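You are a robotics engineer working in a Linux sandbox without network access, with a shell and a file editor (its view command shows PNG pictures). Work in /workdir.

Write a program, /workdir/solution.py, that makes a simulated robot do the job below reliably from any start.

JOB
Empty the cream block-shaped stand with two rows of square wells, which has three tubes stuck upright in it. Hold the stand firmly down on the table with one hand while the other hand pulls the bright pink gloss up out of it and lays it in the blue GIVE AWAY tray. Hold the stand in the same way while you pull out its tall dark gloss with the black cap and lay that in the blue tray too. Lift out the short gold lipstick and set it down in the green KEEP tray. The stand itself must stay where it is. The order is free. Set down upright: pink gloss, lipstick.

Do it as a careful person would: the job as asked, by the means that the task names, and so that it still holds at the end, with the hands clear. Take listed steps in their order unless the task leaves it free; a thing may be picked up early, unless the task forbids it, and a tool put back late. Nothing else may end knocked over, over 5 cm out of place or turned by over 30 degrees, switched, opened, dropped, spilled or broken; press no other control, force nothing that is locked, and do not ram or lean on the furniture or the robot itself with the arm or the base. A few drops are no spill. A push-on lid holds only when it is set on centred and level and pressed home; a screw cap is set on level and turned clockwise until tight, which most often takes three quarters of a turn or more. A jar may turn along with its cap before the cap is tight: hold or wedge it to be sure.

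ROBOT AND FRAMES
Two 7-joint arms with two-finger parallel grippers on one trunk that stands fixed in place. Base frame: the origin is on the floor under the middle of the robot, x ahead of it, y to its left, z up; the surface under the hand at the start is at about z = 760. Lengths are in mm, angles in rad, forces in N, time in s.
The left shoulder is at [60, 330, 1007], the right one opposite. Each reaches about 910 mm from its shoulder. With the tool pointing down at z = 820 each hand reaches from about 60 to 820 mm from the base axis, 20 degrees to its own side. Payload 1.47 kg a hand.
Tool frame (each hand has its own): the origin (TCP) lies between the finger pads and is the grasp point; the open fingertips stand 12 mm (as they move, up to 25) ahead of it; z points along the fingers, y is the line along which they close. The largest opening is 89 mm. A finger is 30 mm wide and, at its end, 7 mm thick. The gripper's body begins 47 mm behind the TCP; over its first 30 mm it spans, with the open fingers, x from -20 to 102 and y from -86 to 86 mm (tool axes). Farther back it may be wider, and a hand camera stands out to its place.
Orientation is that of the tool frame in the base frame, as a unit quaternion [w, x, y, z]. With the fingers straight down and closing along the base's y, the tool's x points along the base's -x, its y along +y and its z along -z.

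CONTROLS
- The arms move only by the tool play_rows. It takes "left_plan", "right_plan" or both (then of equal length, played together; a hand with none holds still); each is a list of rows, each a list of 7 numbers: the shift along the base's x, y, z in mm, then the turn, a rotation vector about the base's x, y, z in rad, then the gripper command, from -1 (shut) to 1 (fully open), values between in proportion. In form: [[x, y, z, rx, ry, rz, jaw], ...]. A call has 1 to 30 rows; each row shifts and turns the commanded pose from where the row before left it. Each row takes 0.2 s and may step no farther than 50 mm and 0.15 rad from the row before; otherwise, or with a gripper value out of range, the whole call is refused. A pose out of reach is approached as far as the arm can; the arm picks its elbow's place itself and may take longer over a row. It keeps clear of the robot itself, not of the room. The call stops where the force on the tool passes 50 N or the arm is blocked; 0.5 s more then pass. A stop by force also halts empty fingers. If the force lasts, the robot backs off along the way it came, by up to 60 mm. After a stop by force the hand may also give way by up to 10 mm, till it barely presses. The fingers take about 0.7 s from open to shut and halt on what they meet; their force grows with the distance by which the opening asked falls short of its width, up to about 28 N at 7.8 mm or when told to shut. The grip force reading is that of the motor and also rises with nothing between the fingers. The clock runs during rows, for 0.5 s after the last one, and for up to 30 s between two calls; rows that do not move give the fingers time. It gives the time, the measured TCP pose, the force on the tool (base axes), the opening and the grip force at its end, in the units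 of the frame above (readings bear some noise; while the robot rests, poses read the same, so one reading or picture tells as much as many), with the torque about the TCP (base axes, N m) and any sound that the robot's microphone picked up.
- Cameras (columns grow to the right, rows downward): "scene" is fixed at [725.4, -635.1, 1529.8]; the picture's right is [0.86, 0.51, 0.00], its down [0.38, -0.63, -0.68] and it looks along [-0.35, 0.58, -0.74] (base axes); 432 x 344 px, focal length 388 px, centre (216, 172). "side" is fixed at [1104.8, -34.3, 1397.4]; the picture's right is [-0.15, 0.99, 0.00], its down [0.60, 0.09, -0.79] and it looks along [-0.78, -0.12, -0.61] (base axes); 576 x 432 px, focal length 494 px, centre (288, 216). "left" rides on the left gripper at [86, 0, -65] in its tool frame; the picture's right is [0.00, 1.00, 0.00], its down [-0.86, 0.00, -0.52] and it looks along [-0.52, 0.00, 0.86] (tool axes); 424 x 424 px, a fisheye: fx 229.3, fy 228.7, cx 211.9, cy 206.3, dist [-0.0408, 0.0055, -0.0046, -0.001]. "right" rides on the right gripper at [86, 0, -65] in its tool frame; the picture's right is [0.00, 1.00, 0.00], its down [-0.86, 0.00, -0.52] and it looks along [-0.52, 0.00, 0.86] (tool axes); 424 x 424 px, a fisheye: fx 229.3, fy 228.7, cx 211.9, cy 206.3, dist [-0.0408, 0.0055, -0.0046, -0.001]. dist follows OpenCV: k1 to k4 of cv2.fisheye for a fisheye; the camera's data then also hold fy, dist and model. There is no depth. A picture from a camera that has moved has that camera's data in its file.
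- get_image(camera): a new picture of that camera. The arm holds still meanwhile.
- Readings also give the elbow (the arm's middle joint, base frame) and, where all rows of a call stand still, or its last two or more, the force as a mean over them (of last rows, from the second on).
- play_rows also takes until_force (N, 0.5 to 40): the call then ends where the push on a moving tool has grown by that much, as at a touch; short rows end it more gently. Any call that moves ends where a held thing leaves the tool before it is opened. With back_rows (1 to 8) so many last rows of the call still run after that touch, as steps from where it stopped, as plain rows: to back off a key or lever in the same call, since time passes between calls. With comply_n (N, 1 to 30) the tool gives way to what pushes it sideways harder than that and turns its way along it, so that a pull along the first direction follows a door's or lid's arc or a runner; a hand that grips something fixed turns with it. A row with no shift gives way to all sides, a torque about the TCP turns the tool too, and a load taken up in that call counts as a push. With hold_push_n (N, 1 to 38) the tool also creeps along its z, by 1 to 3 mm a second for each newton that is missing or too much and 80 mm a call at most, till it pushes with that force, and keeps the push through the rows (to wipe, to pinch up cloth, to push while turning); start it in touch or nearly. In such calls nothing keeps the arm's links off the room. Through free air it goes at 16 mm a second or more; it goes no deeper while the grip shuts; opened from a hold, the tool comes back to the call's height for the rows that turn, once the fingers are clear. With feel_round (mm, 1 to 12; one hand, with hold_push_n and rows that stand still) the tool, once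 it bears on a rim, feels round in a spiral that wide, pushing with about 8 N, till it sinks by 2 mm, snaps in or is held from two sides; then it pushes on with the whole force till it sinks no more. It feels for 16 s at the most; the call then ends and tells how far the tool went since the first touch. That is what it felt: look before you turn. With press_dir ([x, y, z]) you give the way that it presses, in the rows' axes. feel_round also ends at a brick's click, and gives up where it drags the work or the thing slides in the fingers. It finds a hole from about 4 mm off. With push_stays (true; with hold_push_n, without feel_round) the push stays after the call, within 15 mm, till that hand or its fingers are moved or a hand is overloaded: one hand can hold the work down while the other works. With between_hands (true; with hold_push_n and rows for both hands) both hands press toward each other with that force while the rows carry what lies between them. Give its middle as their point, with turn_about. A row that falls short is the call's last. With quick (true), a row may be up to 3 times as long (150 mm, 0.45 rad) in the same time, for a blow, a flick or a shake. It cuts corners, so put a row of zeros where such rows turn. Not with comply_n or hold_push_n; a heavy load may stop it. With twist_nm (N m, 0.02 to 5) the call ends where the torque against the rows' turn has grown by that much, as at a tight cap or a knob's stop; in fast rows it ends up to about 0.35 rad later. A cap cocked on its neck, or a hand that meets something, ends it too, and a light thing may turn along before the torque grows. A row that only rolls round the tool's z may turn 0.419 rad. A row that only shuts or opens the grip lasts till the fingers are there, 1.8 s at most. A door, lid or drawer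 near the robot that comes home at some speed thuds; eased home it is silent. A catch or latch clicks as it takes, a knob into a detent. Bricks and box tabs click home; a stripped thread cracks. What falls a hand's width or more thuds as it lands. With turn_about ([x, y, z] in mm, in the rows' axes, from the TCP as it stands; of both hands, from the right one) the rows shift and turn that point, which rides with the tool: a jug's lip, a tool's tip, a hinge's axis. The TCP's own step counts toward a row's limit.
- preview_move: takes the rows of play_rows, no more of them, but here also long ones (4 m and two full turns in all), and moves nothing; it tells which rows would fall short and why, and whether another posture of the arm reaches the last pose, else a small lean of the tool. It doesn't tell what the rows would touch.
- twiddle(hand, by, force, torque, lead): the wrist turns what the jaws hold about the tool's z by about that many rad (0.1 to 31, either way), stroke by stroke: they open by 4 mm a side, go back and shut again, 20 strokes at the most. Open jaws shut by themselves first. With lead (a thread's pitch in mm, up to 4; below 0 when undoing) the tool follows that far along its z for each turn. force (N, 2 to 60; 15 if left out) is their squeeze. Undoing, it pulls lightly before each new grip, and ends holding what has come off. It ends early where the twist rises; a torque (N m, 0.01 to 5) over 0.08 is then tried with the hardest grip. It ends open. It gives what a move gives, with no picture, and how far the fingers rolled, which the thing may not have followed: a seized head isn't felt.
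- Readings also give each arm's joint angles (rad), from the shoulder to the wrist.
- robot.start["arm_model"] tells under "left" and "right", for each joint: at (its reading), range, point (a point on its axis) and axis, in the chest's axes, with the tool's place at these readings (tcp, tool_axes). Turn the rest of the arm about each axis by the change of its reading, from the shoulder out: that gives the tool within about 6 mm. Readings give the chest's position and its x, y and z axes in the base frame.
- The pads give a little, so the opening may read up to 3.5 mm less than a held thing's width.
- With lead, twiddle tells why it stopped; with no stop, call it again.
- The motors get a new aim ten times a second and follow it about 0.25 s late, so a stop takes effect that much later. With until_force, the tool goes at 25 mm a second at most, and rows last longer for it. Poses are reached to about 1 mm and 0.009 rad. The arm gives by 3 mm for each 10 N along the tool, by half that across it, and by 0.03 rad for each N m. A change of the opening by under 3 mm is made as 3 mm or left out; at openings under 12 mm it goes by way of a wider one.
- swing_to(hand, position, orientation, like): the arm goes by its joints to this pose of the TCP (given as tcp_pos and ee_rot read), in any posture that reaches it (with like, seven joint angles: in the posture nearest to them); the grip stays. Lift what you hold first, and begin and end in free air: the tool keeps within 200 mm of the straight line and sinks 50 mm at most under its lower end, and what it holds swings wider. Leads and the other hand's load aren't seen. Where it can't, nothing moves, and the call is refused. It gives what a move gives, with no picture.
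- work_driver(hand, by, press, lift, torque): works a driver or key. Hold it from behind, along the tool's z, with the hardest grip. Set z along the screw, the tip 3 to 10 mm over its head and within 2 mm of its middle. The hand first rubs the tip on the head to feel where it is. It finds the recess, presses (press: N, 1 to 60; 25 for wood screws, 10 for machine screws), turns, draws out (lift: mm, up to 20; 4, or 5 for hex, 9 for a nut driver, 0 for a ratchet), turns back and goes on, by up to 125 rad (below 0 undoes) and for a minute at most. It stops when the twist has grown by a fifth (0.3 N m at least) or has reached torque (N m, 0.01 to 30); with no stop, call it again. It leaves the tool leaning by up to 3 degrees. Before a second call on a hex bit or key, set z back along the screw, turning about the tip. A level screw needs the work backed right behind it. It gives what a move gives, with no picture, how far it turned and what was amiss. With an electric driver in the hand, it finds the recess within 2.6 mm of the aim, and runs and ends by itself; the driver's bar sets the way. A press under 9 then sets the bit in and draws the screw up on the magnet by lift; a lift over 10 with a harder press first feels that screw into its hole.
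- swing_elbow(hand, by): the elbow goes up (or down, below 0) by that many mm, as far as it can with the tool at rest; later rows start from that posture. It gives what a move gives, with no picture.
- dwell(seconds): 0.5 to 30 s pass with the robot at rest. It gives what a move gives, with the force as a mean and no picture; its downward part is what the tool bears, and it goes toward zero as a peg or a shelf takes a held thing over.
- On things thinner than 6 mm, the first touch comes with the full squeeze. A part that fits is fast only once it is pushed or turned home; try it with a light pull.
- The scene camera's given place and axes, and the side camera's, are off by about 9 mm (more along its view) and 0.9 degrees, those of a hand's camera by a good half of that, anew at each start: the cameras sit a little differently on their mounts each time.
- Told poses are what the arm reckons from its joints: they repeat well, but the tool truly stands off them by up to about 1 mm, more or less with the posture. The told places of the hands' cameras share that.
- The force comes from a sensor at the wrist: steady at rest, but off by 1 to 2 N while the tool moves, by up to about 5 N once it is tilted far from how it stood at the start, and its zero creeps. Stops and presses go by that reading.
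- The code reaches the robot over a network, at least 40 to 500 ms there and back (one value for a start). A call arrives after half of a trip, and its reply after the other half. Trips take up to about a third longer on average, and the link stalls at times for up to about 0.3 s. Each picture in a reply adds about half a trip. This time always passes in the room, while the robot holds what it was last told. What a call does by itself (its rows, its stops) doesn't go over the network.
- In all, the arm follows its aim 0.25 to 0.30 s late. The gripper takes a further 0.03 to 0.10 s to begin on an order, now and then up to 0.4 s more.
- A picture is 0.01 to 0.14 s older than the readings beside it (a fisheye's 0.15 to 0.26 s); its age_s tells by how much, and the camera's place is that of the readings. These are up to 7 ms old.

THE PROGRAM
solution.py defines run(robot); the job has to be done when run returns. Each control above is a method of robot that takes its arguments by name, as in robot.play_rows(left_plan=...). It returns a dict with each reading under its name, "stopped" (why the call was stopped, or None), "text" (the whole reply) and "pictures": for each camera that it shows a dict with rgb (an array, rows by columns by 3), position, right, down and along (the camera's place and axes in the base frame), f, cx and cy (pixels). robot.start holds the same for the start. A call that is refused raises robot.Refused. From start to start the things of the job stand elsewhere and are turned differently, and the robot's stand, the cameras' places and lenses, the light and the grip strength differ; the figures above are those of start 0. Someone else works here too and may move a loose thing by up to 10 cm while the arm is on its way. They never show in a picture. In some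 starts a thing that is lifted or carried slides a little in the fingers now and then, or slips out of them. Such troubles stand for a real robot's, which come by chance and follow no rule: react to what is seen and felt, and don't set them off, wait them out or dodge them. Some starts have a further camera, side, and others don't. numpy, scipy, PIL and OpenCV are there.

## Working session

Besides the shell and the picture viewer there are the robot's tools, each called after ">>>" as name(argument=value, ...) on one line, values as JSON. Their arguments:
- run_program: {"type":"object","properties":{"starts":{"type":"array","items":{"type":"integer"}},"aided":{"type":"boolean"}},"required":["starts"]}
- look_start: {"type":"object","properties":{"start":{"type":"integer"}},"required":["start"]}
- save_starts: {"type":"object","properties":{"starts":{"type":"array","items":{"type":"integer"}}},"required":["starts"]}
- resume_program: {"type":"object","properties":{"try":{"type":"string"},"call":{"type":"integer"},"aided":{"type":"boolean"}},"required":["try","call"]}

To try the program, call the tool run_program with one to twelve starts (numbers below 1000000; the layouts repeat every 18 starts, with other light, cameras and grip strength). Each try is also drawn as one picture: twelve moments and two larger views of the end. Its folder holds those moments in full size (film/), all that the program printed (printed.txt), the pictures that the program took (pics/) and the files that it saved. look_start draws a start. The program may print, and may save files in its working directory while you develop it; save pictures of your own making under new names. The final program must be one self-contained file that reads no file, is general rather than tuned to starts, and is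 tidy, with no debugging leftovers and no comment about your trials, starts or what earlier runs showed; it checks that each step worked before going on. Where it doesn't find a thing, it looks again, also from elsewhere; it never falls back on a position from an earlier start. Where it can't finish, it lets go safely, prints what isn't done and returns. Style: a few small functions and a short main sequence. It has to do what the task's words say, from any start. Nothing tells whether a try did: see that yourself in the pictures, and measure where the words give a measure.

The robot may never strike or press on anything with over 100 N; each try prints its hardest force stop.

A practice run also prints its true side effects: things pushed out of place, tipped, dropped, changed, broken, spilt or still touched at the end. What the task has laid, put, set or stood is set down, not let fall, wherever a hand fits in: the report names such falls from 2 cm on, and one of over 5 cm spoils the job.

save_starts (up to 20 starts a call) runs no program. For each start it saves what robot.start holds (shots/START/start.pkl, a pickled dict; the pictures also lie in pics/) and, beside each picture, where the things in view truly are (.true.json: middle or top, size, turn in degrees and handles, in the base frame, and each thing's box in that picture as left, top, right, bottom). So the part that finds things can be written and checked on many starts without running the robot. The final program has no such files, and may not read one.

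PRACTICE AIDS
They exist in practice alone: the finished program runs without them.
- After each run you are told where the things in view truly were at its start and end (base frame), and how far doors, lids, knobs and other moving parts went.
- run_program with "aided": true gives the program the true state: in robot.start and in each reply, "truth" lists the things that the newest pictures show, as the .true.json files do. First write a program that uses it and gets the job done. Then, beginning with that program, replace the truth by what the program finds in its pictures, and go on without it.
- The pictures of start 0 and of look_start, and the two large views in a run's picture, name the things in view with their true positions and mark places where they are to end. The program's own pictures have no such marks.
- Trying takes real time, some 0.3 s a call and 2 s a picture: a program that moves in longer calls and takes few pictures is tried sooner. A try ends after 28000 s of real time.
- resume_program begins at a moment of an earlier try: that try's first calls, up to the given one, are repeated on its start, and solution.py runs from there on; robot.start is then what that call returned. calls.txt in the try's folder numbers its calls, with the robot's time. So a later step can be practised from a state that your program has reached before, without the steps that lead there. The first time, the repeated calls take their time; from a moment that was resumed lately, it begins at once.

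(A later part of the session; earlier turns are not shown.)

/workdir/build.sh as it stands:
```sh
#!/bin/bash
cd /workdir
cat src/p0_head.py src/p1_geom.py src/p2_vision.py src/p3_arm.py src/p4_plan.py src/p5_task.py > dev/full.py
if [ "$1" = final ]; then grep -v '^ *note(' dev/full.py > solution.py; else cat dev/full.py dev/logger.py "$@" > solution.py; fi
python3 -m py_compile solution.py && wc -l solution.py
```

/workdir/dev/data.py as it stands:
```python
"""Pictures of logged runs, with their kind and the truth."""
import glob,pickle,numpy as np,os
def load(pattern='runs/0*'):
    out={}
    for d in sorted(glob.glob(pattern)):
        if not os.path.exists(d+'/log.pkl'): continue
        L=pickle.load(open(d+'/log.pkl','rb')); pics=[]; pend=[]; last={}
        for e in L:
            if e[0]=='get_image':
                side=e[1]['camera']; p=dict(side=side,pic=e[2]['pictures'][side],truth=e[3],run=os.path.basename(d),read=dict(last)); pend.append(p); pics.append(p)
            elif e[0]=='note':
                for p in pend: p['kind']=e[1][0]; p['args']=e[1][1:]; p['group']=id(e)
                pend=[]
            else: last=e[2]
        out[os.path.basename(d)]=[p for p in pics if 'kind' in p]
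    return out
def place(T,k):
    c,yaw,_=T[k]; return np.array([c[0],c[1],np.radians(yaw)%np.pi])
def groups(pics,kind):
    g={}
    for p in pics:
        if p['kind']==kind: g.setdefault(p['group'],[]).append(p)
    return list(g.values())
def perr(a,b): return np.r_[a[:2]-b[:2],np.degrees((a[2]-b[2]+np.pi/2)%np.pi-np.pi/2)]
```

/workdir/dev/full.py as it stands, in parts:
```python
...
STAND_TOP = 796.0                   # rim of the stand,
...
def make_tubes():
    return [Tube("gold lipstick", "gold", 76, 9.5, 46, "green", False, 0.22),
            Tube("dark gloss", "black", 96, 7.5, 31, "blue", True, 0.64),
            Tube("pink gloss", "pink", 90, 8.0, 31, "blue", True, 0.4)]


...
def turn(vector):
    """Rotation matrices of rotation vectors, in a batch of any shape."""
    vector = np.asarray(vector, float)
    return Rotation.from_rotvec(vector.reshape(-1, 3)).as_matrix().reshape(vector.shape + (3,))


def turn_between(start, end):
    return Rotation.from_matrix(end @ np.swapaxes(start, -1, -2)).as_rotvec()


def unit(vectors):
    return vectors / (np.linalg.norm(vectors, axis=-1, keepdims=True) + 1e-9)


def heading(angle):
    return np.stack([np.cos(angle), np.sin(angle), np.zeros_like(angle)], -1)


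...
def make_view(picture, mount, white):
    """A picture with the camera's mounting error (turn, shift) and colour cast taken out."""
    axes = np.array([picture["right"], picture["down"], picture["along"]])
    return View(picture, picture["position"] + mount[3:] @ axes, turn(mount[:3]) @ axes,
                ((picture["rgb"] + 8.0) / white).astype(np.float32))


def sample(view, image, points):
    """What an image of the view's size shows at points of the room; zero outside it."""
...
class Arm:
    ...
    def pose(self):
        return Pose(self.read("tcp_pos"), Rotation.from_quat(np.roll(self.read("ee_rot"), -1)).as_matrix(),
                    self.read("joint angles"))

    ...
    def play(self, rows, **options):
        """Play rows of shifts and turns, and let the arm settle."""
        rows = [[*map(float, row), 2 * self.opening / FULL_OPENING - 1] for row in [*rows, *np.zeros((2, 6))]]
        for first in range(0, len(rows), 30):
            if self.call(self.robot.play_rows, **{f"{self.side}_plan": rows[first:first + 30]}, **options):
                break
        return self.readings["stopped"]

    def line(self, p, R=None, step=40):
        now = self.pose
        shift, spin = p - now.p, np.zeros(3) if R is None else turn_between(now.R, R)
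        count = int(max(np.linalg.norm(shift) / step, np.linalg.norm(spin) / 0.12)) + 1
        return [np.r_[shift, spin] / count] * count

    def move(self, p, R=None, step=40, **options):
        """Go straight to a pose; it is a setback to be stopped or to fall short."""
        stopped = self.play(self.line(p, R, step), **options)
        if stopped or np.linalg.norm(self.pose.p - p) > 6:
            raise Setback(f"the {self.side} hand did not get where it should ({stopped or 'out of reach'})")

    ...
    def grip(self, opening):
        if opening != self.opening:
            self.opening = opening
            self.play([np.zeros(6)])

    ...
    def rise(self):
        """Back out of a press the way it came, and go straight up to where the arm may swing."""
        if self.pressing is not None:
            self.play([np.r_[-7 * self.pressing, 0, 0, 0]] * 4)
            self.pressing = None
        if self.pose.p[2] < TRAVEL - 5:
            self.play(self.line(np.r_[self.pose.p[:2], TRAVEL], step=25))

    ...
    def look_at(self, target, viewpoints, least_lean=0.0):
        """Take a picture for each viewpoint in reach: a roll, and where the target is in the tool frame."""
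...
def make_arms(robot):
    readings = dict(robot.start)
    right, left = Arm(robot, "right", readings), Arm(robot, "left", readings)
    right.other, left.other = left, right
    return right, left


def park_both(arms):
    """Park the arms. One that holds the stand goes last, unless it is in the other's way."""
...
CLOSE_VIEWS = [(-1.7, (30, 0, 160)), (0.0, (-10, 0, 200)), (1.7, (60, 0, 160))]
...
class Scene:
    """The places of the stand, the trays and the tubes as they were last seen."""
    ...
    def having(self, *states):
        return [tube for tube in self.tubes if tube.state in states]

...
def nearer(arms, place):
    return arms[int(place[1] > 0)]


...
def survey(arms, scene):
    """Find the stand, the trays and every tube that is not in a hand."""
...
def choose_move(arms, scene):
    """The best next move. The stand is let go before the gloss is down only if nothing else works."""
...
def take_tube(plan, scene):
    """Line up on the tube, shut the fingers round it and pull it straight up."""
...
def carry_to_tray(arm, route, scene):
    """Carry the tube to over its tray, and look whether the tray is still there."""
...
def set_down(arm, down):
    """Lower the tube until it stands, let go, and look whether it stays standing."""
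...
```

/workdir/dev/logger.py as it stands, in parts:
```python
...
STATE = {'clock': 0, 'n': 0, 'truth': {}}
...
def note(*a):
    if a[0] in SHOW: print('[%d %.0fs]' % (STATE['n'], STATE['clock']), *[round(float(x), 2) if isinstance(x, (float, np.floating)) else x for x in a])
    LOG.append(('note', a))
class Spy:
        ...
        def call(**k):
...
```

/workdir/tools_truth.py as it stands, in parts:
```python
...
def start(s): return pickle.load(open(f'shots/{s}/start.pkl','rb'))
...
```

>>> run_program(starts=[0,1,2,3,6,8,9,10], aided=true)

```text
start 0: the program ran to its end; ended at 338 s after 194 calls; force stops 0; side effects: lipstick scarlet tipped; lipstick scarlet on the floor; lipstick scarlet/cap on the floor; lipstick scarlet was dropped, not set down; lipstick scarlet/cap was dropped, not set down; picture: runs/012_start0/film.png
truly, at the start (base frame, mm): lipstick stand middle [388.0, -16.0, 778.0], turned -73.0 degrees; fuchsia lip gloss middle [422.0, -79.0, 794.0], turned -28.0 degrees; give away tray top [443.0, -289.0, 764.0], turned -36.0 degrees; berry lip gloss middle [381.0, 55.0, 796.0], turned -103.0 degrees; keep tray top [665.0, -120.0, 764.0], turned -90.0 degrees; berry lip gloss wand middle [381.0, 55.0, 815.0], turned -103.0 degrees; scarlet lipstick cap middle [354.0, 47.0, 817.0], turned -93.0 degrees; fuchsia lip gloss wand middle [422.0, -79.0, 812.0], turned -28.0 degrees; give away tray middle [443.0, -289.0, 774.0], turned -36.0 degrees; nude lip gloss middle [679.0, -265.0, 767.0], turned -174.0 degrees
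truly, at the end (base frame, mm): lipstick stand middle [388.0, -17.0, 778.0], turned -73.0 degrees; fuchsia lip gloss middle [423.0, -78.0, 794.0], turned -29.0 degrees; give away tray top [443.0, -289.0, 764.0], turned -36.0 degrees; berry lip gloss middle [380.0, 56.0, 796.0], turned -105.0 degrees; keep tray top [665.0, -120.0, 764.0], turned -90.0 degrees; give away tray middle [443.0, -289.0, 774.0], turned -36.0 degrees; fuchsia lip gloss wand middle [423.0, -78.0, 812.0], turned -29.0 degrees; berry lip gloss wand middle [380.0, 56.0, 815.0], turned -105.0 degrees
[39 66s] tray blue 0.75 [ 442.   -288.      2.51] [ 446.   -300.      2.57]
[42 72s] tray green 0.81 [ 666.   -118.      1.62] [ 670.   -118.      1.62]
   CALL 56 play_rows None ['heard: thud']
   CALL 57 play_rows None ['heard: thud']
   INJECTED SLIP 57 right [417.2, 14.1, 947.4] 0.0
[62 108s] dropped gold lipstick [417.  14. 947.] [ 26. 650.   9.] [354.  47. 933.] 90
   INJECTED SLIP 107 right [384.2, 56.1, 913.2] 0.0
[115 204s] dropped dark gloss [384.  56. 913.] [380.  57. 796.] [380.  57. 815.] 0
   INJECTED SLIP 159 right [425.6, -80.3, 877.8] 15.1
[167 296s] dropped pink gloss [426. -80. 878.] [423. -78. 794.] [423. -78. 812.] 0
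cpu 19

start 1: the program ran to its end; ended at 376 s after 200 calls; force stops 0; side effects: lipstick scarlet tipped; gloss berry was dropped, not set down; lipstick scarlet was dropped, not set down; gloss fuchsia was dropped, not set down; gloss fuchsia/cap was dropped, not set down; lipstick scarlet/cap was dropped, not set down; picture: runs/012_start1/film.png
truly, at the start (base frame, mm): lipstick stand middle [436.0, -15.0, 778.0], turned -103.0 degrees; fuchsia lip gloss middle [434.0, -86.0, 794.0], turned -58.0 degrees; give away tray top [447.0, -281.0, 764.0], turned -132.0 degrees; berry lip gloss middle [465.0, 50.0, 796.0], turned -133.0 degrees; scarlet lipstick middle [438.0, 56.0, 779.0], turned -123.0 degrees; keep tray top [665.0, -70.0, 764.0], turned -90.0 degrees; berry lip gloss wand middle [465.0, 50.0, 815.0], turned -133.0 degrees; scarlet lipstick cap middle [438.0, 56.0, 817.0], turned -123.0 degrees; fuchsia lip gloss wand middle [434.0, -86.0, 812.0], turned -58.0 degrees; give away tray middle [447.0, -281.0, 774.0], turned -132.0 degrees; keep tray middle [665.0, -70.0, 774.0], turned -90.0 degrees; peach mini lip gloss middle [740.0, 113.0, 767.0], turned -39.0 degrees; pink mini lip gloss middle [751.0, 103.0, 766.0], turned -39.0 degrees; peach mini lip gloss wand middle [750.0, 125.0, 767.0], turned -39.0 degrees; dusty rose lip gloss middle [769.0, 103.0, 767.0], turned -40.0 degrees; pink mini lip gloss wand middle [759.0, 113.0, 766.0], turned -39.0 degrees
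truly, at the end (base frame, mm): lipstick stand middle [437.0, -16.0, 778.0], turned -103.0 degrees; fuchsia lip gloss middle [422.0, -277.0, 794.0], turned -61.0 degrees; give away tray top [447.0, -281.0, 764.0], turned -132.0 degrees; berry lip gloss middle [524.0, -87.0, 792.0], turned -137.0 degrees; scarlet lipstick middle [389.0, 256.0, 769.0], turned 108.0 degrees; keep tray top [665.0, -70.0, 764.0], turned -90.0 degrees; fuchsia lip gloss wand middle [422.0, -277.0, 812.0], turned -61.0 degrees; scarlet lipstick cap middle [352.0, 244.0, 769.0], turned 108.0 degrees; give away tray middle [447.0, -281.0, 774.0], turned -132.0 degrees
[39 73s] tray blue 0.81 [ 446.   -280.      0.84] [ 446.   -280.      0.84]
[42 80s] tray green 0.77 [664.   -66.     1.57] [666.   -66.     1.52]
   INJECTED SLIP 57 right [520.3, 12.0, 947.8] 0.0
[62 118s] dropped gold lipstick [520.  12. 948.] [389. 256. 769.] [352. 244. 769.] 90
   CALL 109 play_rows None ['heard: thud']
   INJECTED SLIP 110 right [501.6, -140.3, 947.4] 0.0
[118 225s] dropped dark gloss [ 502. -140.  947.] [524. -87. 792.] [524. -87. 811.] 0
   CALL 164 play_rows None ['heard: thud']
   INJECTED SLIP 165 right [419.5, -313.5, 947.3] 0.0
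[173 330s] dropped pink gloss [ 420. -314.  947.] [ 422. -277.  794.] [ 422. -277.  812.] 0
cpu 20

start 2: the program ran to its end; ended at 327 s after 198 calls; force stops 0; side effects: gloss fuchsia tipped; lipstick scarlet tipped; gloss fuchsia was dropped, not set down; lipstick scarlet/cap was dropped, not set down; gloss fuchsia/cap was dropped, not set down; fuchsia lip gloss was let fall 11 cm into its place; picture: runs/012_start2/film.png
truly, at the start (base frame, mm): lipstick stand middle [565.0, -148.0, 778.0], turned -119.0 degrees; fuchsia lip gloss middle [543.0, -216.0, 794.0], turned -74.0 degrees; give away tray top [471.0, -380.0, 764.0], turned -79.0 degrees; berry lip gloss middle [611.0, -94.0, 796.0], turned -149.0 degrees; keep tray top [715.0, -70.0, 764.0], turned -90.0 degrees; scarlet lipstick cap middle [587.0, -80.0, 817.0], turned -139.0 degrees; berry lip gloss wand middle [611.0, -94.0, 815.0], turned -149.0 degrees; give away tray middle [471.0, -380.0, 774.0], turned -79.0 degrees; fuchsia lip gloss wand middle [543.0, -216.0, 812.0], turned -74.0 degrees; keep tray middle [715.0, -70.0, 774.0], turned -90.0 degrees
truly, at the end (base frame, mm): lipstick stand middle [565.0, -149.0, 778.0], turned -119.0 degrees; fuchsia lip gloss middle [553.0, -198.0, 804.0], turned -28.0 degrees; give away tray top [471.0, -380.0, 764.0], turned -79.0 degrees; berry lip gloss middle [611.0, -94.0, 796.0], turned -151.0 degrees; scarlet lipstick middle [582.0, 135.0, 769.0], turned 97.0 degrees; keep tray top [715.0, -70.0, 764.0], turned -90.0 degrees; give away tray middle [471.0, -380.0, 774.0], turned -79.0 degrees
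[39 66s] tray blue 0.73 [ 470.   -378.      1.78] [ 468.   -384.      1.73]
[42 72s] tray green 0.78 [716.   -66.     1.57] [720.   -68.     1.52]
   INJECTED SLIP 57 right [670.6, -70.9, 947.4] 0.0
[62 105s] dropped gold lipstick [671. -71. 947.] [582. 135. 769.] [641.  15. 791.] 90
   INJECTED SLIP 108 right [614.1, -95.6, 911.9] 0.0
[116 198s] dropped dark gloss [614. -96. 912.] [611. -94. 796.] [611. -94. 815.] 0
   CALL 162 play_rows None ['heard: thud']
   INJECTED SLIP 163 right [521.1, -286.2, 947.6] 0.0
[171 288s] dropped pink gloss [ 521. -286.  948.] [ 553. -198.  804.] [ 561. -182.  804.] 90
cpu 18

start 3: the program ran to its end; ended at 341 s after 195 calls; force stops 0; side effects: gloss berry was dropped, not set down; gloss fuchsia was dropped, not set down; fuchsia lip gloss was let fall 9 cm into its place; berry lip gloss was let fall 9 cm into its place; scarlet lipstick was let fall 4 cm into its place; picture: runs/012_start3/film.png
truly, at the start (base frame, mm): lipstick stand middle [454.0, -116.0, 778.0], turned -14.0 degrees; fuchsia lip gloss middle [525.0, -120.0, 794.0], turned 31.0 degrees; give away tray top [460.0, -289.0, 764.0], turned -164.0 degrees; berry lip gloss middle [390.0, -85.0, 796.0], turned -44.0 degrees; scarlet lipstick middle [383.0, -112.0, 779.0], turned -34.0 degrees; keep tray top [615.0, -70.0, 764.0], turned -90.0 degrees; berry lip gloss wand middle [390.0, -85.0, 815.0], turned -44.0 degrees; scarlet lipstick cap middle [383.0, -112.0, 817.0], turned -34.0 degrees; fuchsia lip gloss wand middle [525.0, -120.0, 812.0], turned 31.0 degrees; glass of water middle [600.0, -600.0, 806.0], turned -90.0 degrees; give away tray middle [460.0, -289.0, 774.0], turned -164.0 degrees; makeup brush middle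 [660.0, -490.0, 776.0], turned -10.0 degrees; nude lip gloss wand middle [631.0, -234.0, 767.0], turned -174.0 degrees; keep tray middle [615.0, -70.0, 774.0], turned -90.0 degrees; nude lip gloss middle [629.0, -215.0, 767.0], turned -174.0 degrees; peach mini lip gloss middle [690.0, 113.0, 767.0], turned -39.0 degrees
truly, at the end (base frame, mm): lipstick stand middle [454.0, -116.0, 778.0], turned -14.0 degrees; fuchsia lip gloss middle [420.0, -299.0, 794.0], turned 29.0 degrees; give away tray top [460.0, -289.0, 764.0], turned -164.0 degrees; berry lip gloss middle [387.0, -85.0, 796.0], turned -45.0 degrees; scarlet lipstick middle [381.0, -113.0, 779.0], turned -34.0 degrees; keep tray top [615.0, -70.0, 764.0], turned -90.0 degrees; fuchsia lip gloss wand middle [420.0, -299.0, 812.0], turned 29.0 degrees; give away tray middle [460.0, -289.0, 774.0], turned -164.0 degrees; scarlet lipstick cap middle [381.0, -113.0, 817.0], turned -34.0 degrees; berry lip gloss wand middle [387.0, -85.0, 815.0], turned -45.0 degrees; glass of water middle [600.0, -600.0, 806.0], turned -90.0 degrees
[39 66s] tray blue 0.78 [ 460.   -288.      0.26] [ 456.   -292.      0.26]
[42 72s] tray green 0.75 [612.   -68.     1.52] [614.   -64.     1.62]
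   INJECTED SLIP 54 right [379.5, -111.6, 935.9] 0.0
[59 106s] dropped gold lipstick [ 380. -112.  936.] [ 381. -113.  779.] [ 381. -113.  817.] 0
   CALL 107 play_rows None ['heard: thud']
   INJECTED SLIP 108 right [420.5, -301.2, 927.4] 0.0
[116 207s] dropped pink gloss [ 420. -301.  927.] [ 420. -299.  794.] [ 420. -299.  812.] 0
   INJECTED SLIP 160 right [386.3, -87.7, 970.7] 0.0
[168 301s] dropped dark gloss [386. -88. 971.] [387. -85. 796.] [387. -85. 815.] 0
cpu 22

start 6: the program ran to its end; ended at 353 s after 196 calls; force stops 0; side effects: gloss fuchsia tipped; gloss fuchsia was dropped, not set down; lipstick scarlet was dropped, not set down; gloss fuchsia/cap was dropped, not set down; gloss berry was dropped, not set down; fuchsia lip gloss was let fall 10 cm into its place; picture: runs/012_start6/film.png
truly, at the start (base frame, mm): lipstick stand middle [614.0, 147.0, 778.0], turned 154.0 degrees; fuchsia lip gloss middle [545.0, 165.0, 794.0], turned -161.0 degrees; give away tray top [493.0, -278.0, 764.0], turned -3.0 degrees; berry lip gloss middle [671.0, 104.0, 796.0], turned 124.0 degrees; scarlet lipstick middle [683.0, 129.0, 779.0], turned 134.0 degrees; keep tray top [715.0, -20.0, 764.0], turned -90.0 degrees; fuchsia lip gloss wand middle [545.0, 165.0, 812.0], turned -161.0 degrees; give away tray middle [493.0, -278.0, 774.0], turned -3.0 degrees; berry lip gloss wand middle [671.0, 104.0, 815.0], turned 124.0 degrees; scarlet lipstick cap middle [683.0, 129.0, 817.0], turned 134.0 degrees
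truly, at the end (base frame, mm): lipstick stand middle [614.0, 147.0, 778.0], turned 154.0 degrees; fuchsia lip gloss middle [505.0, -86.0, 768.0], turned -162.0 degrees; give away tray top [493.0, -278.0, 764.0], turned -3.0 degrees; berry lip gloss middle [673.0, 104.0, 796.0], turned 117.0 degrees; scarlet lipstick middle [685.0, 130.0, 779.0], turned 134.0 degrees; keep tray top [715.0, -20.0, 764.0], turned -90.0 degrees; give away tray middle [493.0, -278.0, 774.0], turned -3.0 degrees
[39 65s] tray blue 0.83 [ 494.   -278.      3.09] [ 494.   -280.      3.09]
[42 72s] tray green 0.82 [716.   -20.     1.62] [720.   -14.     1.52]
   CALL 64 play_rows None ['heard: thud']
   INJECTED SLIP 65 right [484.2, -113.3, 947.7] 0.0
[73 135s] dropped pink gloss [ 484. -113.  948.] [505. -86. 768.] [ 511. -103.  768.] 90
   CALL 110 play_rows None ['heard: thud']
   INJECTED SLIP 111 left [685.0, 131.2, 947.0] 0.0
[116 209s] dropped gold lipstick [685. 131. 947.] [685. 130. 779.] [685. 130. 817.] 0
   INJECTED SLIP 161 right [669.6, 94.5, 953.4] 0.0
[169 312s] dropped dark gloss [670.  94. 953.] [673. 104. 796.] [673. 104. 815.] 0
cpu 34

start 8: the program ran to its end; ended at 436 s after 196 calls; force stops 0; side effects: lipstick scarlet was dropped, not set down; gloss fuchsia was dropped, not set down; gloss fuchsia/cap was dropped, not set down; fuchsia lip gloss was let fall 11 cm into its place; scarlet lipstick was let fall 7 cm into its place; picture: runs/012_start8/film.png
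truly, at the start (base frame, mm): lipstick stand middle [400.0, 151.0, 778.0], turned 118.0 degrees; fuchsia lip gloss middle [355.0, 206.0, 794.0], turned 163.0 degrees; give away tray top [459.0, -334.0, 764.0], turned 86.0 degrees; berry lip gloss middle [421.0, 83.0, 796.0], turned 88.0 degrees; keep tray top [551.0, 14.0, 764.0], turned -100.0 degrees; berry lip gloss wand middle [421.0, 83.0, 815.0], turned 88.0 degrees; scarlet lipstick cap middle [445.0, 96.0, 817.0], turned 98.0 degrees; fuchsia lip gloss wand middle [355.0, 206.0, 812.0], turned 163.0 degrees; give away tray middle [459.0, -334.0, 774.0], turned 86.0 degrees; keep tray middle [551.0, 14.0, 774.0], turned -100.0 degrees; nude lip gloss middle [629.0, -215.0, 767.0], turned -174.0 degrees; nude lip gloss wand middle [631.0, -234.0, 767.0], turned -174.0 degrees; peach mini lip gloss middle [690.0, 113.0, 767.0], turned -39.0 degrees; pink mini lip gloss middle [701.0, 103.0, 766.0], turned -39.0 degrees; clear lip gloss middle [704.0, -202.0, 767.0], turned 176.0 degrees; peach mini lip gloss wand middle [700.0, 125.0, 767.0], turned -39.0 degrees
truly, at the end (base frame, mm): lipstick stand middle [401.0, 151.0, 778.0], turned 118.0 degrees; fuchsia lip gloss middle [397.0, 10.0, 790.0], turned 156.0 degrees; give away tray top [459.0, -334.0, 764.0], turned 86.0 degrees; berry lip gloss middle [422.0, 82.0, 796.0], turned 92.0 degrees; keep tray top [551.0, 14.0, 764.0], turned -100.0 degrees; give away tray middle [459.0, -334.0, 774.0], turned 86.0 degrees; glass of water middle [600.0, -600.0, 806.0], turned -90.0 degrees; berry lip gloss wand middle [422.0, 82.0, 815.0], turned 92.0 degrees; scarlet lipstick cap middle [446.0, 95.0, 817.0], turned 97.0 degrees
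[39 81s] tray blue 0.82 [ 458.   -332.      1.52] [ 458.   -336.      1.52]
[43 91s] tray green 0.82 [550.    16.     1.41] [552.    20.     1.41]
   INJECTED SLIP 55 right [446.4, 96.3, 947.6] 0.0
[60 128s] dropped gold lipstick [446.  96. 948.] [445.  95. 779.] [445.  95. 817.] 0
   CALL 107 play_rows None ['heard: thud']
   INJECTED SLIP 108 right [408.1, -54.2, 947.8] 0.0
[116 266s] dropped pink gloss [408. -54. 948.] [397.  10. 790.] [397.  10. 808.] 0
   INJECTED SLIP 161 right [421.3, 82.2, 913.7] 0.0
[169 382s] dropped dark gloss [421.  82. 914.] [422.  82. 796.] [422.  82. 815.] 0
cpu 38

start 9: the program ran to its end; ended at 368 s after 202 calls; force stops 0; side effects: gloss fuchsia tipped; gloss fuchsia was dropped, not set down; lipstick scarlet was dropped, not set down; gloss berry was dropped, not set down; gloss berry/cap was dropped, not set down; gloss fuchsia/cap was dropped, not set down; picture: runs/012_start9/film.png
truly, at the start (base frame, mm): lipstick stand middle [418.0, 226.0, 778.0], turned 67.0 degrees; fuchsia lip gloss middle [433.0, 296.0, 794.0], turned 112.0 degrees; give away tray top [482.0, -308.0, 764.0], turned -43.0 degrees; berry lip gloss middle [377.0, 167.0, 796.0], turned 37.0 degrees; scarlet lipstick middle [403.0, 156.0, 779.0], turned 47.0 degrees; keep tray top [602.0, 17.0, 764.0], turned 112.0 degrees; berry lip gloss wand middle [377.0, 167.0, 815.0], turned 37.0 degrees; scarlet lipstick cap middle [403.0, 156.0, 817.0], turned 47.0 degrees; fuchsia lip gloss wand middle [433.0, 296.0, 812.0], turned 112.0 degrees; give away tray middle [482.0, -308.0, 774.0], turned -43.0 degrees; keep tray middle [602.0, 17.0, 774.0], turned 112.0 degrees
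truly, at the end (base frame, mm): lipstick stand middle [419.0, 224.0, 778.0], turned 67.0 degrees; fuchsia lip gloss middle [469.0, 167.0, 768.0], turned 13.0 degrees; give away tray top [482.0, -308.0, 764.0], turned -43.0 degrees; berry lip gloss middle [401.0, 16.0, 792.0], turned 14.0 degrees; scarlet lipstick middle [436.0, 133.0, 775.0], turned 46.0 degrees; keep tray top [602.0, 17.0, 764.0], turned 112.0 degrees; give away tray middle [482.0, -308.0, 774.0], turned -43.0 degrees; scarlet lipstick cap middle [436.0, 133.0, 813.0], turned 46.0 degrees
[39 68s] tray blue 0.79 [ 480.   -308.      2.36] [ 480.   -310.      2.36]
[43 75s] tray green 0.76 [600.    18.     1.94] [604.    22.     1.94]
   CALL 57 play_rows None ['heard: thud']
   INJECTED SLIP 58 right [481.4, 101.2, 948.1] 0.0
[63 111s] dropped gold lipstick [481. 101. 948.] [436. 133. 775.] [436. 133. 813.] 0
   CALL 110 play_rows None ['heard: thud']
   INJECTED SLIP 111 right [409.7, -43.5, 947.5] 0.0
[119 211s] dropped dark gloss [410. -44. 948.] [401.  16. 792.] [401.  16. 811.] 0
   CALL 166 play_rows None ['heard: thud']
   INJECTED SLIP 167 right [453.6, 145.2, 946.5] 0.0
[175 325s] dropped pink gloss [454. 145. 946.] [469. 167. 768.] [473. 150. 768.] 90
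cpu 33

start 10: the program ran to its end; ended at 455 s after 191 calls; force stops 0; side effects: none; picture: runs/012_start10/film.png
truly, at the start (base frame, mm): lipstick stand middle [520.0, -76.0, 778.0], turned 100.0 degrees; fuchsia lip gloss middle [494.0, -10.0, 794.0], turned 145.0 degrees; give away tray top [398.0, -223.0, 764.0], turned -91.0 degrees; berry lip gloss middle [519.0, -147.0, 796.0], turned 70.0 degrees; keep tray top [665.0, -120.0, 764.0], turned -90.0 degrees; fuchsia lip gloss wand middle [494.0, -10.0, 812.0], turned 145.0 degrees; give away tray middle [398.0, -223.0, 774.0], turned -91.0 degrees; berry lip gloss wand middle [519.0, -147.0, 815.0], turned 70.0 degrees; scarlet lipstick cap middle [546.0, -142.0, 817.0], turned 80.0 degrees; peach mini lip gloss middle [740.0, 63.0, 767.0], turned -39.0 degrees; pink mini lip gloss middle [751.0, 53.0, 766.0], turned -39.0 degrees; peach mini lip gloss wand middle [750.0, 75.0, 767.0], turned -39.0 degrees; keep tray middle [665.0, -120.0, 774.0], turned -90.0 degrees; pink mini lip gloss wand middle [759.0, 63.0, 766.0], turned -39.0 degrees; dusty rose lip gloss middle [769.0, 53.0, 767.0], turned -40.0 degrees; plum lip gloss middle [777.0, 38.0, 767.0], turned -40.0 degrees
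truly, at the end (base frame, mm): lipstick stand middle [521.0, -76.0, 778.0], turned 100.0 degrees; fuchsia lip gloss middle [494.0, -10.0, 794.0], turned 145.0 degrees; give away tray top [398.0, -223.0, 764.0], turned -91.0 degrees; berry lip gloss middle [521.0, -149.0, 796.0], turned 71.0 degrees; scarlet lipstick middle [547.0, -144.0, 779.0], turned 80.0 degrees; keep tray top [665.0, -120.0, 764.0], turned -90.0 degrees; give away tray middle [398.0, -223.0, 774.0], turned -91.0 degrees; berry lip gloss wand middle [521.0, -149.0, 815.0], turned 71.0 degrees; scarlet lipstick cap middle [547.0, -144.0, 817.0], turned 80.0 degrees
[39 86s] tray blue 0.76 [ 396.   -224.      1.52] [ 396.   -230.      1.52]
[42 95s] tray green 0.78 [ 664.   -120.      1.52] [ 666.   -118.      1.52]
   INJECTED SLIP 54 right [546.8, -142.5, 936.3] 0.0
[59 132s] dropped gold lipstick [ 547. -142.  936.] [ 547. -144.  779.] [ 547. -144.  817.] 0
   INJECTED SLIP 104 right [519.2, -149.1, 867.1] 15.2
[112 266s] dropped dark gloss [ 519. -149.  867.] [ 520. -149.  796.] [ 520. -149.  815.] 0
   INJECTED SLIP 156 right [490.1, -10.3, 866.4] 15.6
[164 400s] dropped pink gloss [490. -10. 866.] [494. -10. 794.] [494. -10. 812.] 0
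cpu 48
```

```bash
cd /workdir; cat > dev/fallen.py <<'E'
import sys; sys.path[:0]=['dev']
from full import *
from data import *
np.set_printoptions(precision=2,suppress=True,linewidth=200)
TU={t.name.split()[0]:t for t in make_tubes()}
def cases(pattern='runs/01[23]*'):
    out=[]
    for run,pics in load(pattern).items():
        for g in groups(pics,'fallen'):
            name,target,cal,stand,trays=g[0]['args']; k=name.split()[0]; t=TU[k]
            T=g[-1]['truth']; body,cap=T[k][0],T[k+'cap'][0]
            d=np.linalg.norm(cap-body); ok=abs(d-(38 if k=='gold' else 19))<3
            axis=unit(cap-body); foot=body-axis*{'gold':15,'dark':32.5,'pink':30.5}[k]
            views=[make_view(p['pic'],*cal[p['side']]) for p in g]
            out.append(dict(run=run,k=k,views=views,foot=foot,axis=axis,ok=ok,target=target,stand=stand,trays=trays,truth=T))
    return out
if __name__=='__main__':
    rows=[]
    for c in cases():
        mid=c['foot']+45*c['axis']
        if not c['ok'] or np.linalg.norm(mid[:2]-c['target'][:2])>45 or mid[2]<700: continue
        if c['axis'][2]>0.9 and c['foot'][2]>762: continue
        a=[]
        for v in c['views']:
            yy,xx=np.mgrid[:424,:424].astype(np.float32); x,y=sample(v,np.dstack([xx,yy]),mid[None])[0]
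            a.append(cv2.resize(cv2.getRectSubPix(np.float32(v.rgb)[...,::-1]*255,(130,130),(float(x),float(y))),(200,200),interpolation=cv2.INTER_CUBIC))
        a+=[a[0]*0]*(3-len(a)); rows.append(np.hstack(a)); print(c['run'],c['k'],c['foot'],c['axis'])
    rows+=[rows[0]*0]*(len(rows)%2)
    cv2.imwrite('v/a.png',np.vstack([np.hstack(rows[i:i+2]) for i in range(0,len(rows),2)]).clip(0,255))
E
python3 dev/fallen.py
```

```text
012_start1 gold [403.27 260.63 769.  ] [-0.95 -0.31  0.  ]
012_start1 dark [524.  -87.  759.5] [0. 0. 1.]
012_start2 pink [ 539.36 -225.28  804.  ] [0.45 0.89 0.  ]
012_start6 pink [494.85 -57.24 768.  ] [ 0.33 -0.94  0.  ]
012_start6 pink [494.85 -57.24 768.  ] [ 0.33 -0.94  0.  ]
012_start8 pink [397.   10.  759.5] [0. 0. 1.]
012_start9 gold [436. 133. 760.] [0. 0. 1.]
012_start9 dark [401.   16.  759.5] [0. 0. 1.]
012_start9 pink [462.01 196.69 768.  ] [ 0.23 -0.97  0.  ]
012_start9 pink [462.01 196.69 768.  ] [ 0.23 -0.97  0.  ][ WARN:0@0.974] global loadsave.cpp:1063 imwrite_ Unsupported depth image for selected encoder is fallbacked to CV_8U.
```

View /workdir/v/a.png

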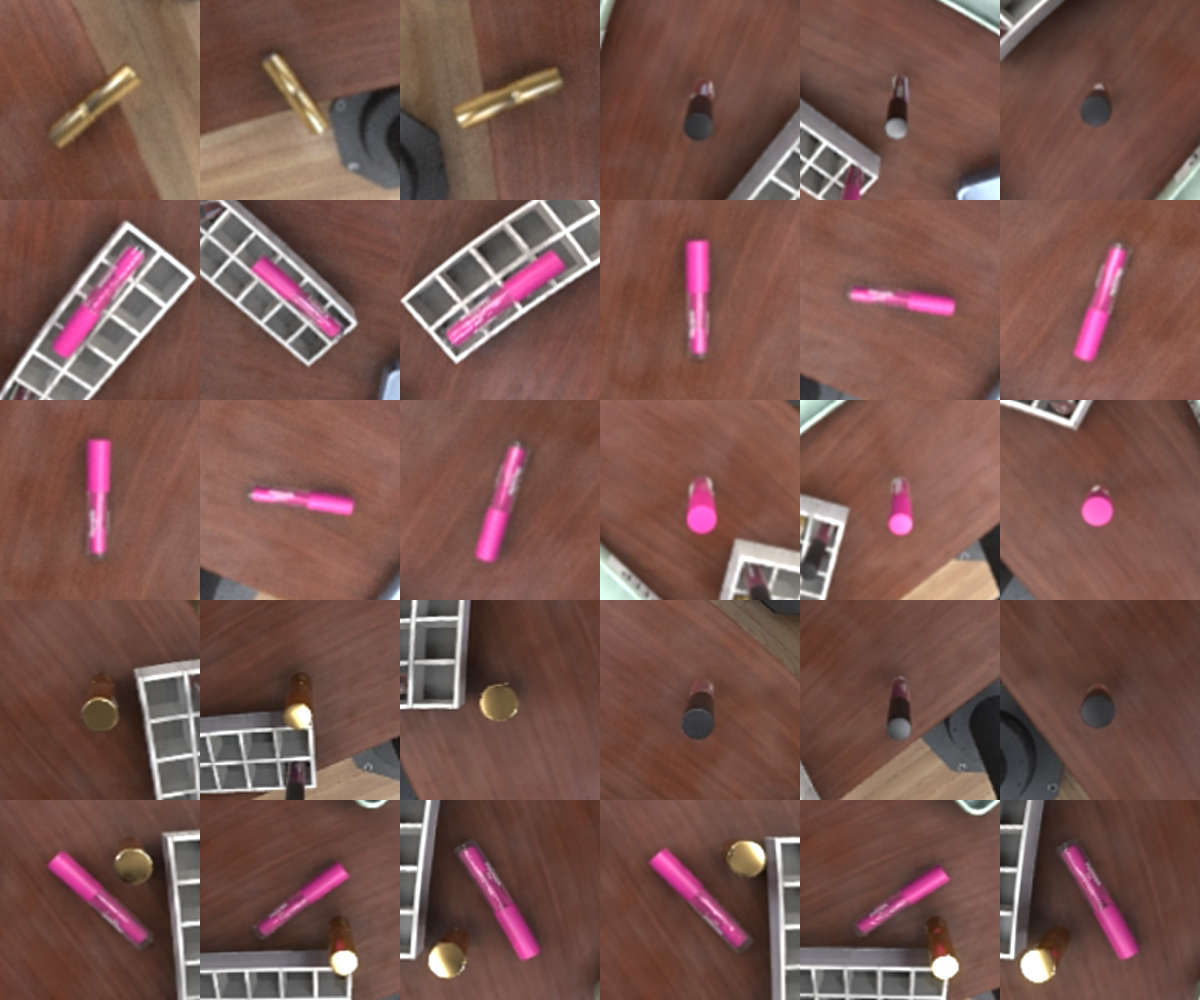

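```bash
cd /workdir; cat > dev/topple.py <<'E'


# ======== development: topple each tube a few times, take pictures, and pick it up again by the truth
SHOW = ('dropped', 'plan2', 'check', 'grip2')
STATE['tilts'] = 0
def true_pose(tube):
    k = tube.name.split()[0]; T = STATE['truth']; body, cap = T[k][0], T[k + 'cap'][0]
    ok = abs(np.linalg.norm(cap - body) - (38 if k == 'gold' else 19)) < 3
    axis = unit(cap - body)
    if T[k][2] in (90,):
        h = heading(np.radians(T[k][1]) + np.pi / 2); axis = h * np.sign(h @ axis)
    return ok, body - axis * {'gold': 15, 'dark': 32.5, 'pink': 30.5}[k], axis
def _run(robot):
    arms, scene = make_arms(robot), Scene()
    rng = np.random.default_rng(int(abs(robot.start['right_tcp_pos'][0] * 1000 + robot.start['left_tcp_pos'][1] * 77)))
    survey(arms, scene)
    left = {'gold lipstick': 2, 'dark gloss': 3, 'pink gloss': 1}
    for _ in range(12):
      if not scene.having("in stand", "astray"): break
      try:
        plan = choose_move(arms, scene); arm, tube = plan.arm, plan.tube
        if tube.state == 'astray': note('plan2', tube.name, arm.side, plan.cost, 'axis.z', plan.grasp.R[:, 2] @ tube.axis)
        take_tube(plan, scene)
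        if not left[tube.name]:
            carry_to_tray(arm, plan.route, scene); set_down(arm, plan.route[-1]); park_both(arms); continue
        left[tube.name] -= 1
        arm.move(plan.route[1].p, plan.route[1].R, step=25)
        share = rng.choice([rng.uniform(0.3, 0.8), rng.uniform(0.8, 1), 1.0])
        R = turn(share * turn_between(plan.route[1].R, plan.route[2].R)) @ plan.route[1].R
        arm.move(plan.route[1].p + share * (plan.route[2].p - plan.route[1].p), R, step=25)
        axis = R @ unit(arm.load[-1, :3] - arm.load[0, :3])
        if axis[2] > 0.85:
            a, b = [turn(s * rng.uniform(0.4, 0.7) * R[:, 1]) @ R for s in (1, -1)]
            arm.play(arm.line(arm.pose.p, a if a[2, 2] < b[2, 2] else b))
        arm.play(arm.line(arm.pose.p - [0, 0, 70], step=5), until_force=3)
        at = arm.pose.p + arm.pose.R @ arm.load[4, :3]; arm.tube = None; tube.state = 'lost'
        arm.grip(50); arm.rise(); arm.call(robot.dwell, seconds=2); park_both(arms); robot.get_image(camera='scene'); note('scene')
        k = tube.name.split()[0]
        for i in range(2):
            target = at if i == 0 else STATE['truth'][k][0] + rng.normal(0, 4, 3)
            if i and np.linalg.norm((target - at)[:2]) < 30: break
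            if target[0] > 200:
                nearer(arms, target).look_at(np.r_[target[:2], STAND_TOP], CLOSE_VIEWS)
                note('fallen', tube.name, target, {a.side: (a.mount, a.white) for a in arms}, scene.stand, dict(scene.trays))
        park_both(arms)
        ok, foot, axis = true_pose(tube)
        note('dropped', tube.name, at.round(), ok, foot, axis)
        if ok and foot[2] > 700: tube.state, tube.foot, tube.axis = 'astray', foot + rng.normal(0, 0.7, 3), axis
      except Setback as e:
        print('Setback', e)
        for a in arms:
            if a.tube: return
        park_both(arms)
        if 'reached' in str(e): return
        ok, foot, axis = true_pose(tube)
        if ok and foot[2] > 700 and tube.state == 'lost' and tube.tries < 6: tube.state, tube.foot, tube.axis = 'astray', foot, axis
E
./build.sh dev/topple.py
```

```text
1060 solution.py
```

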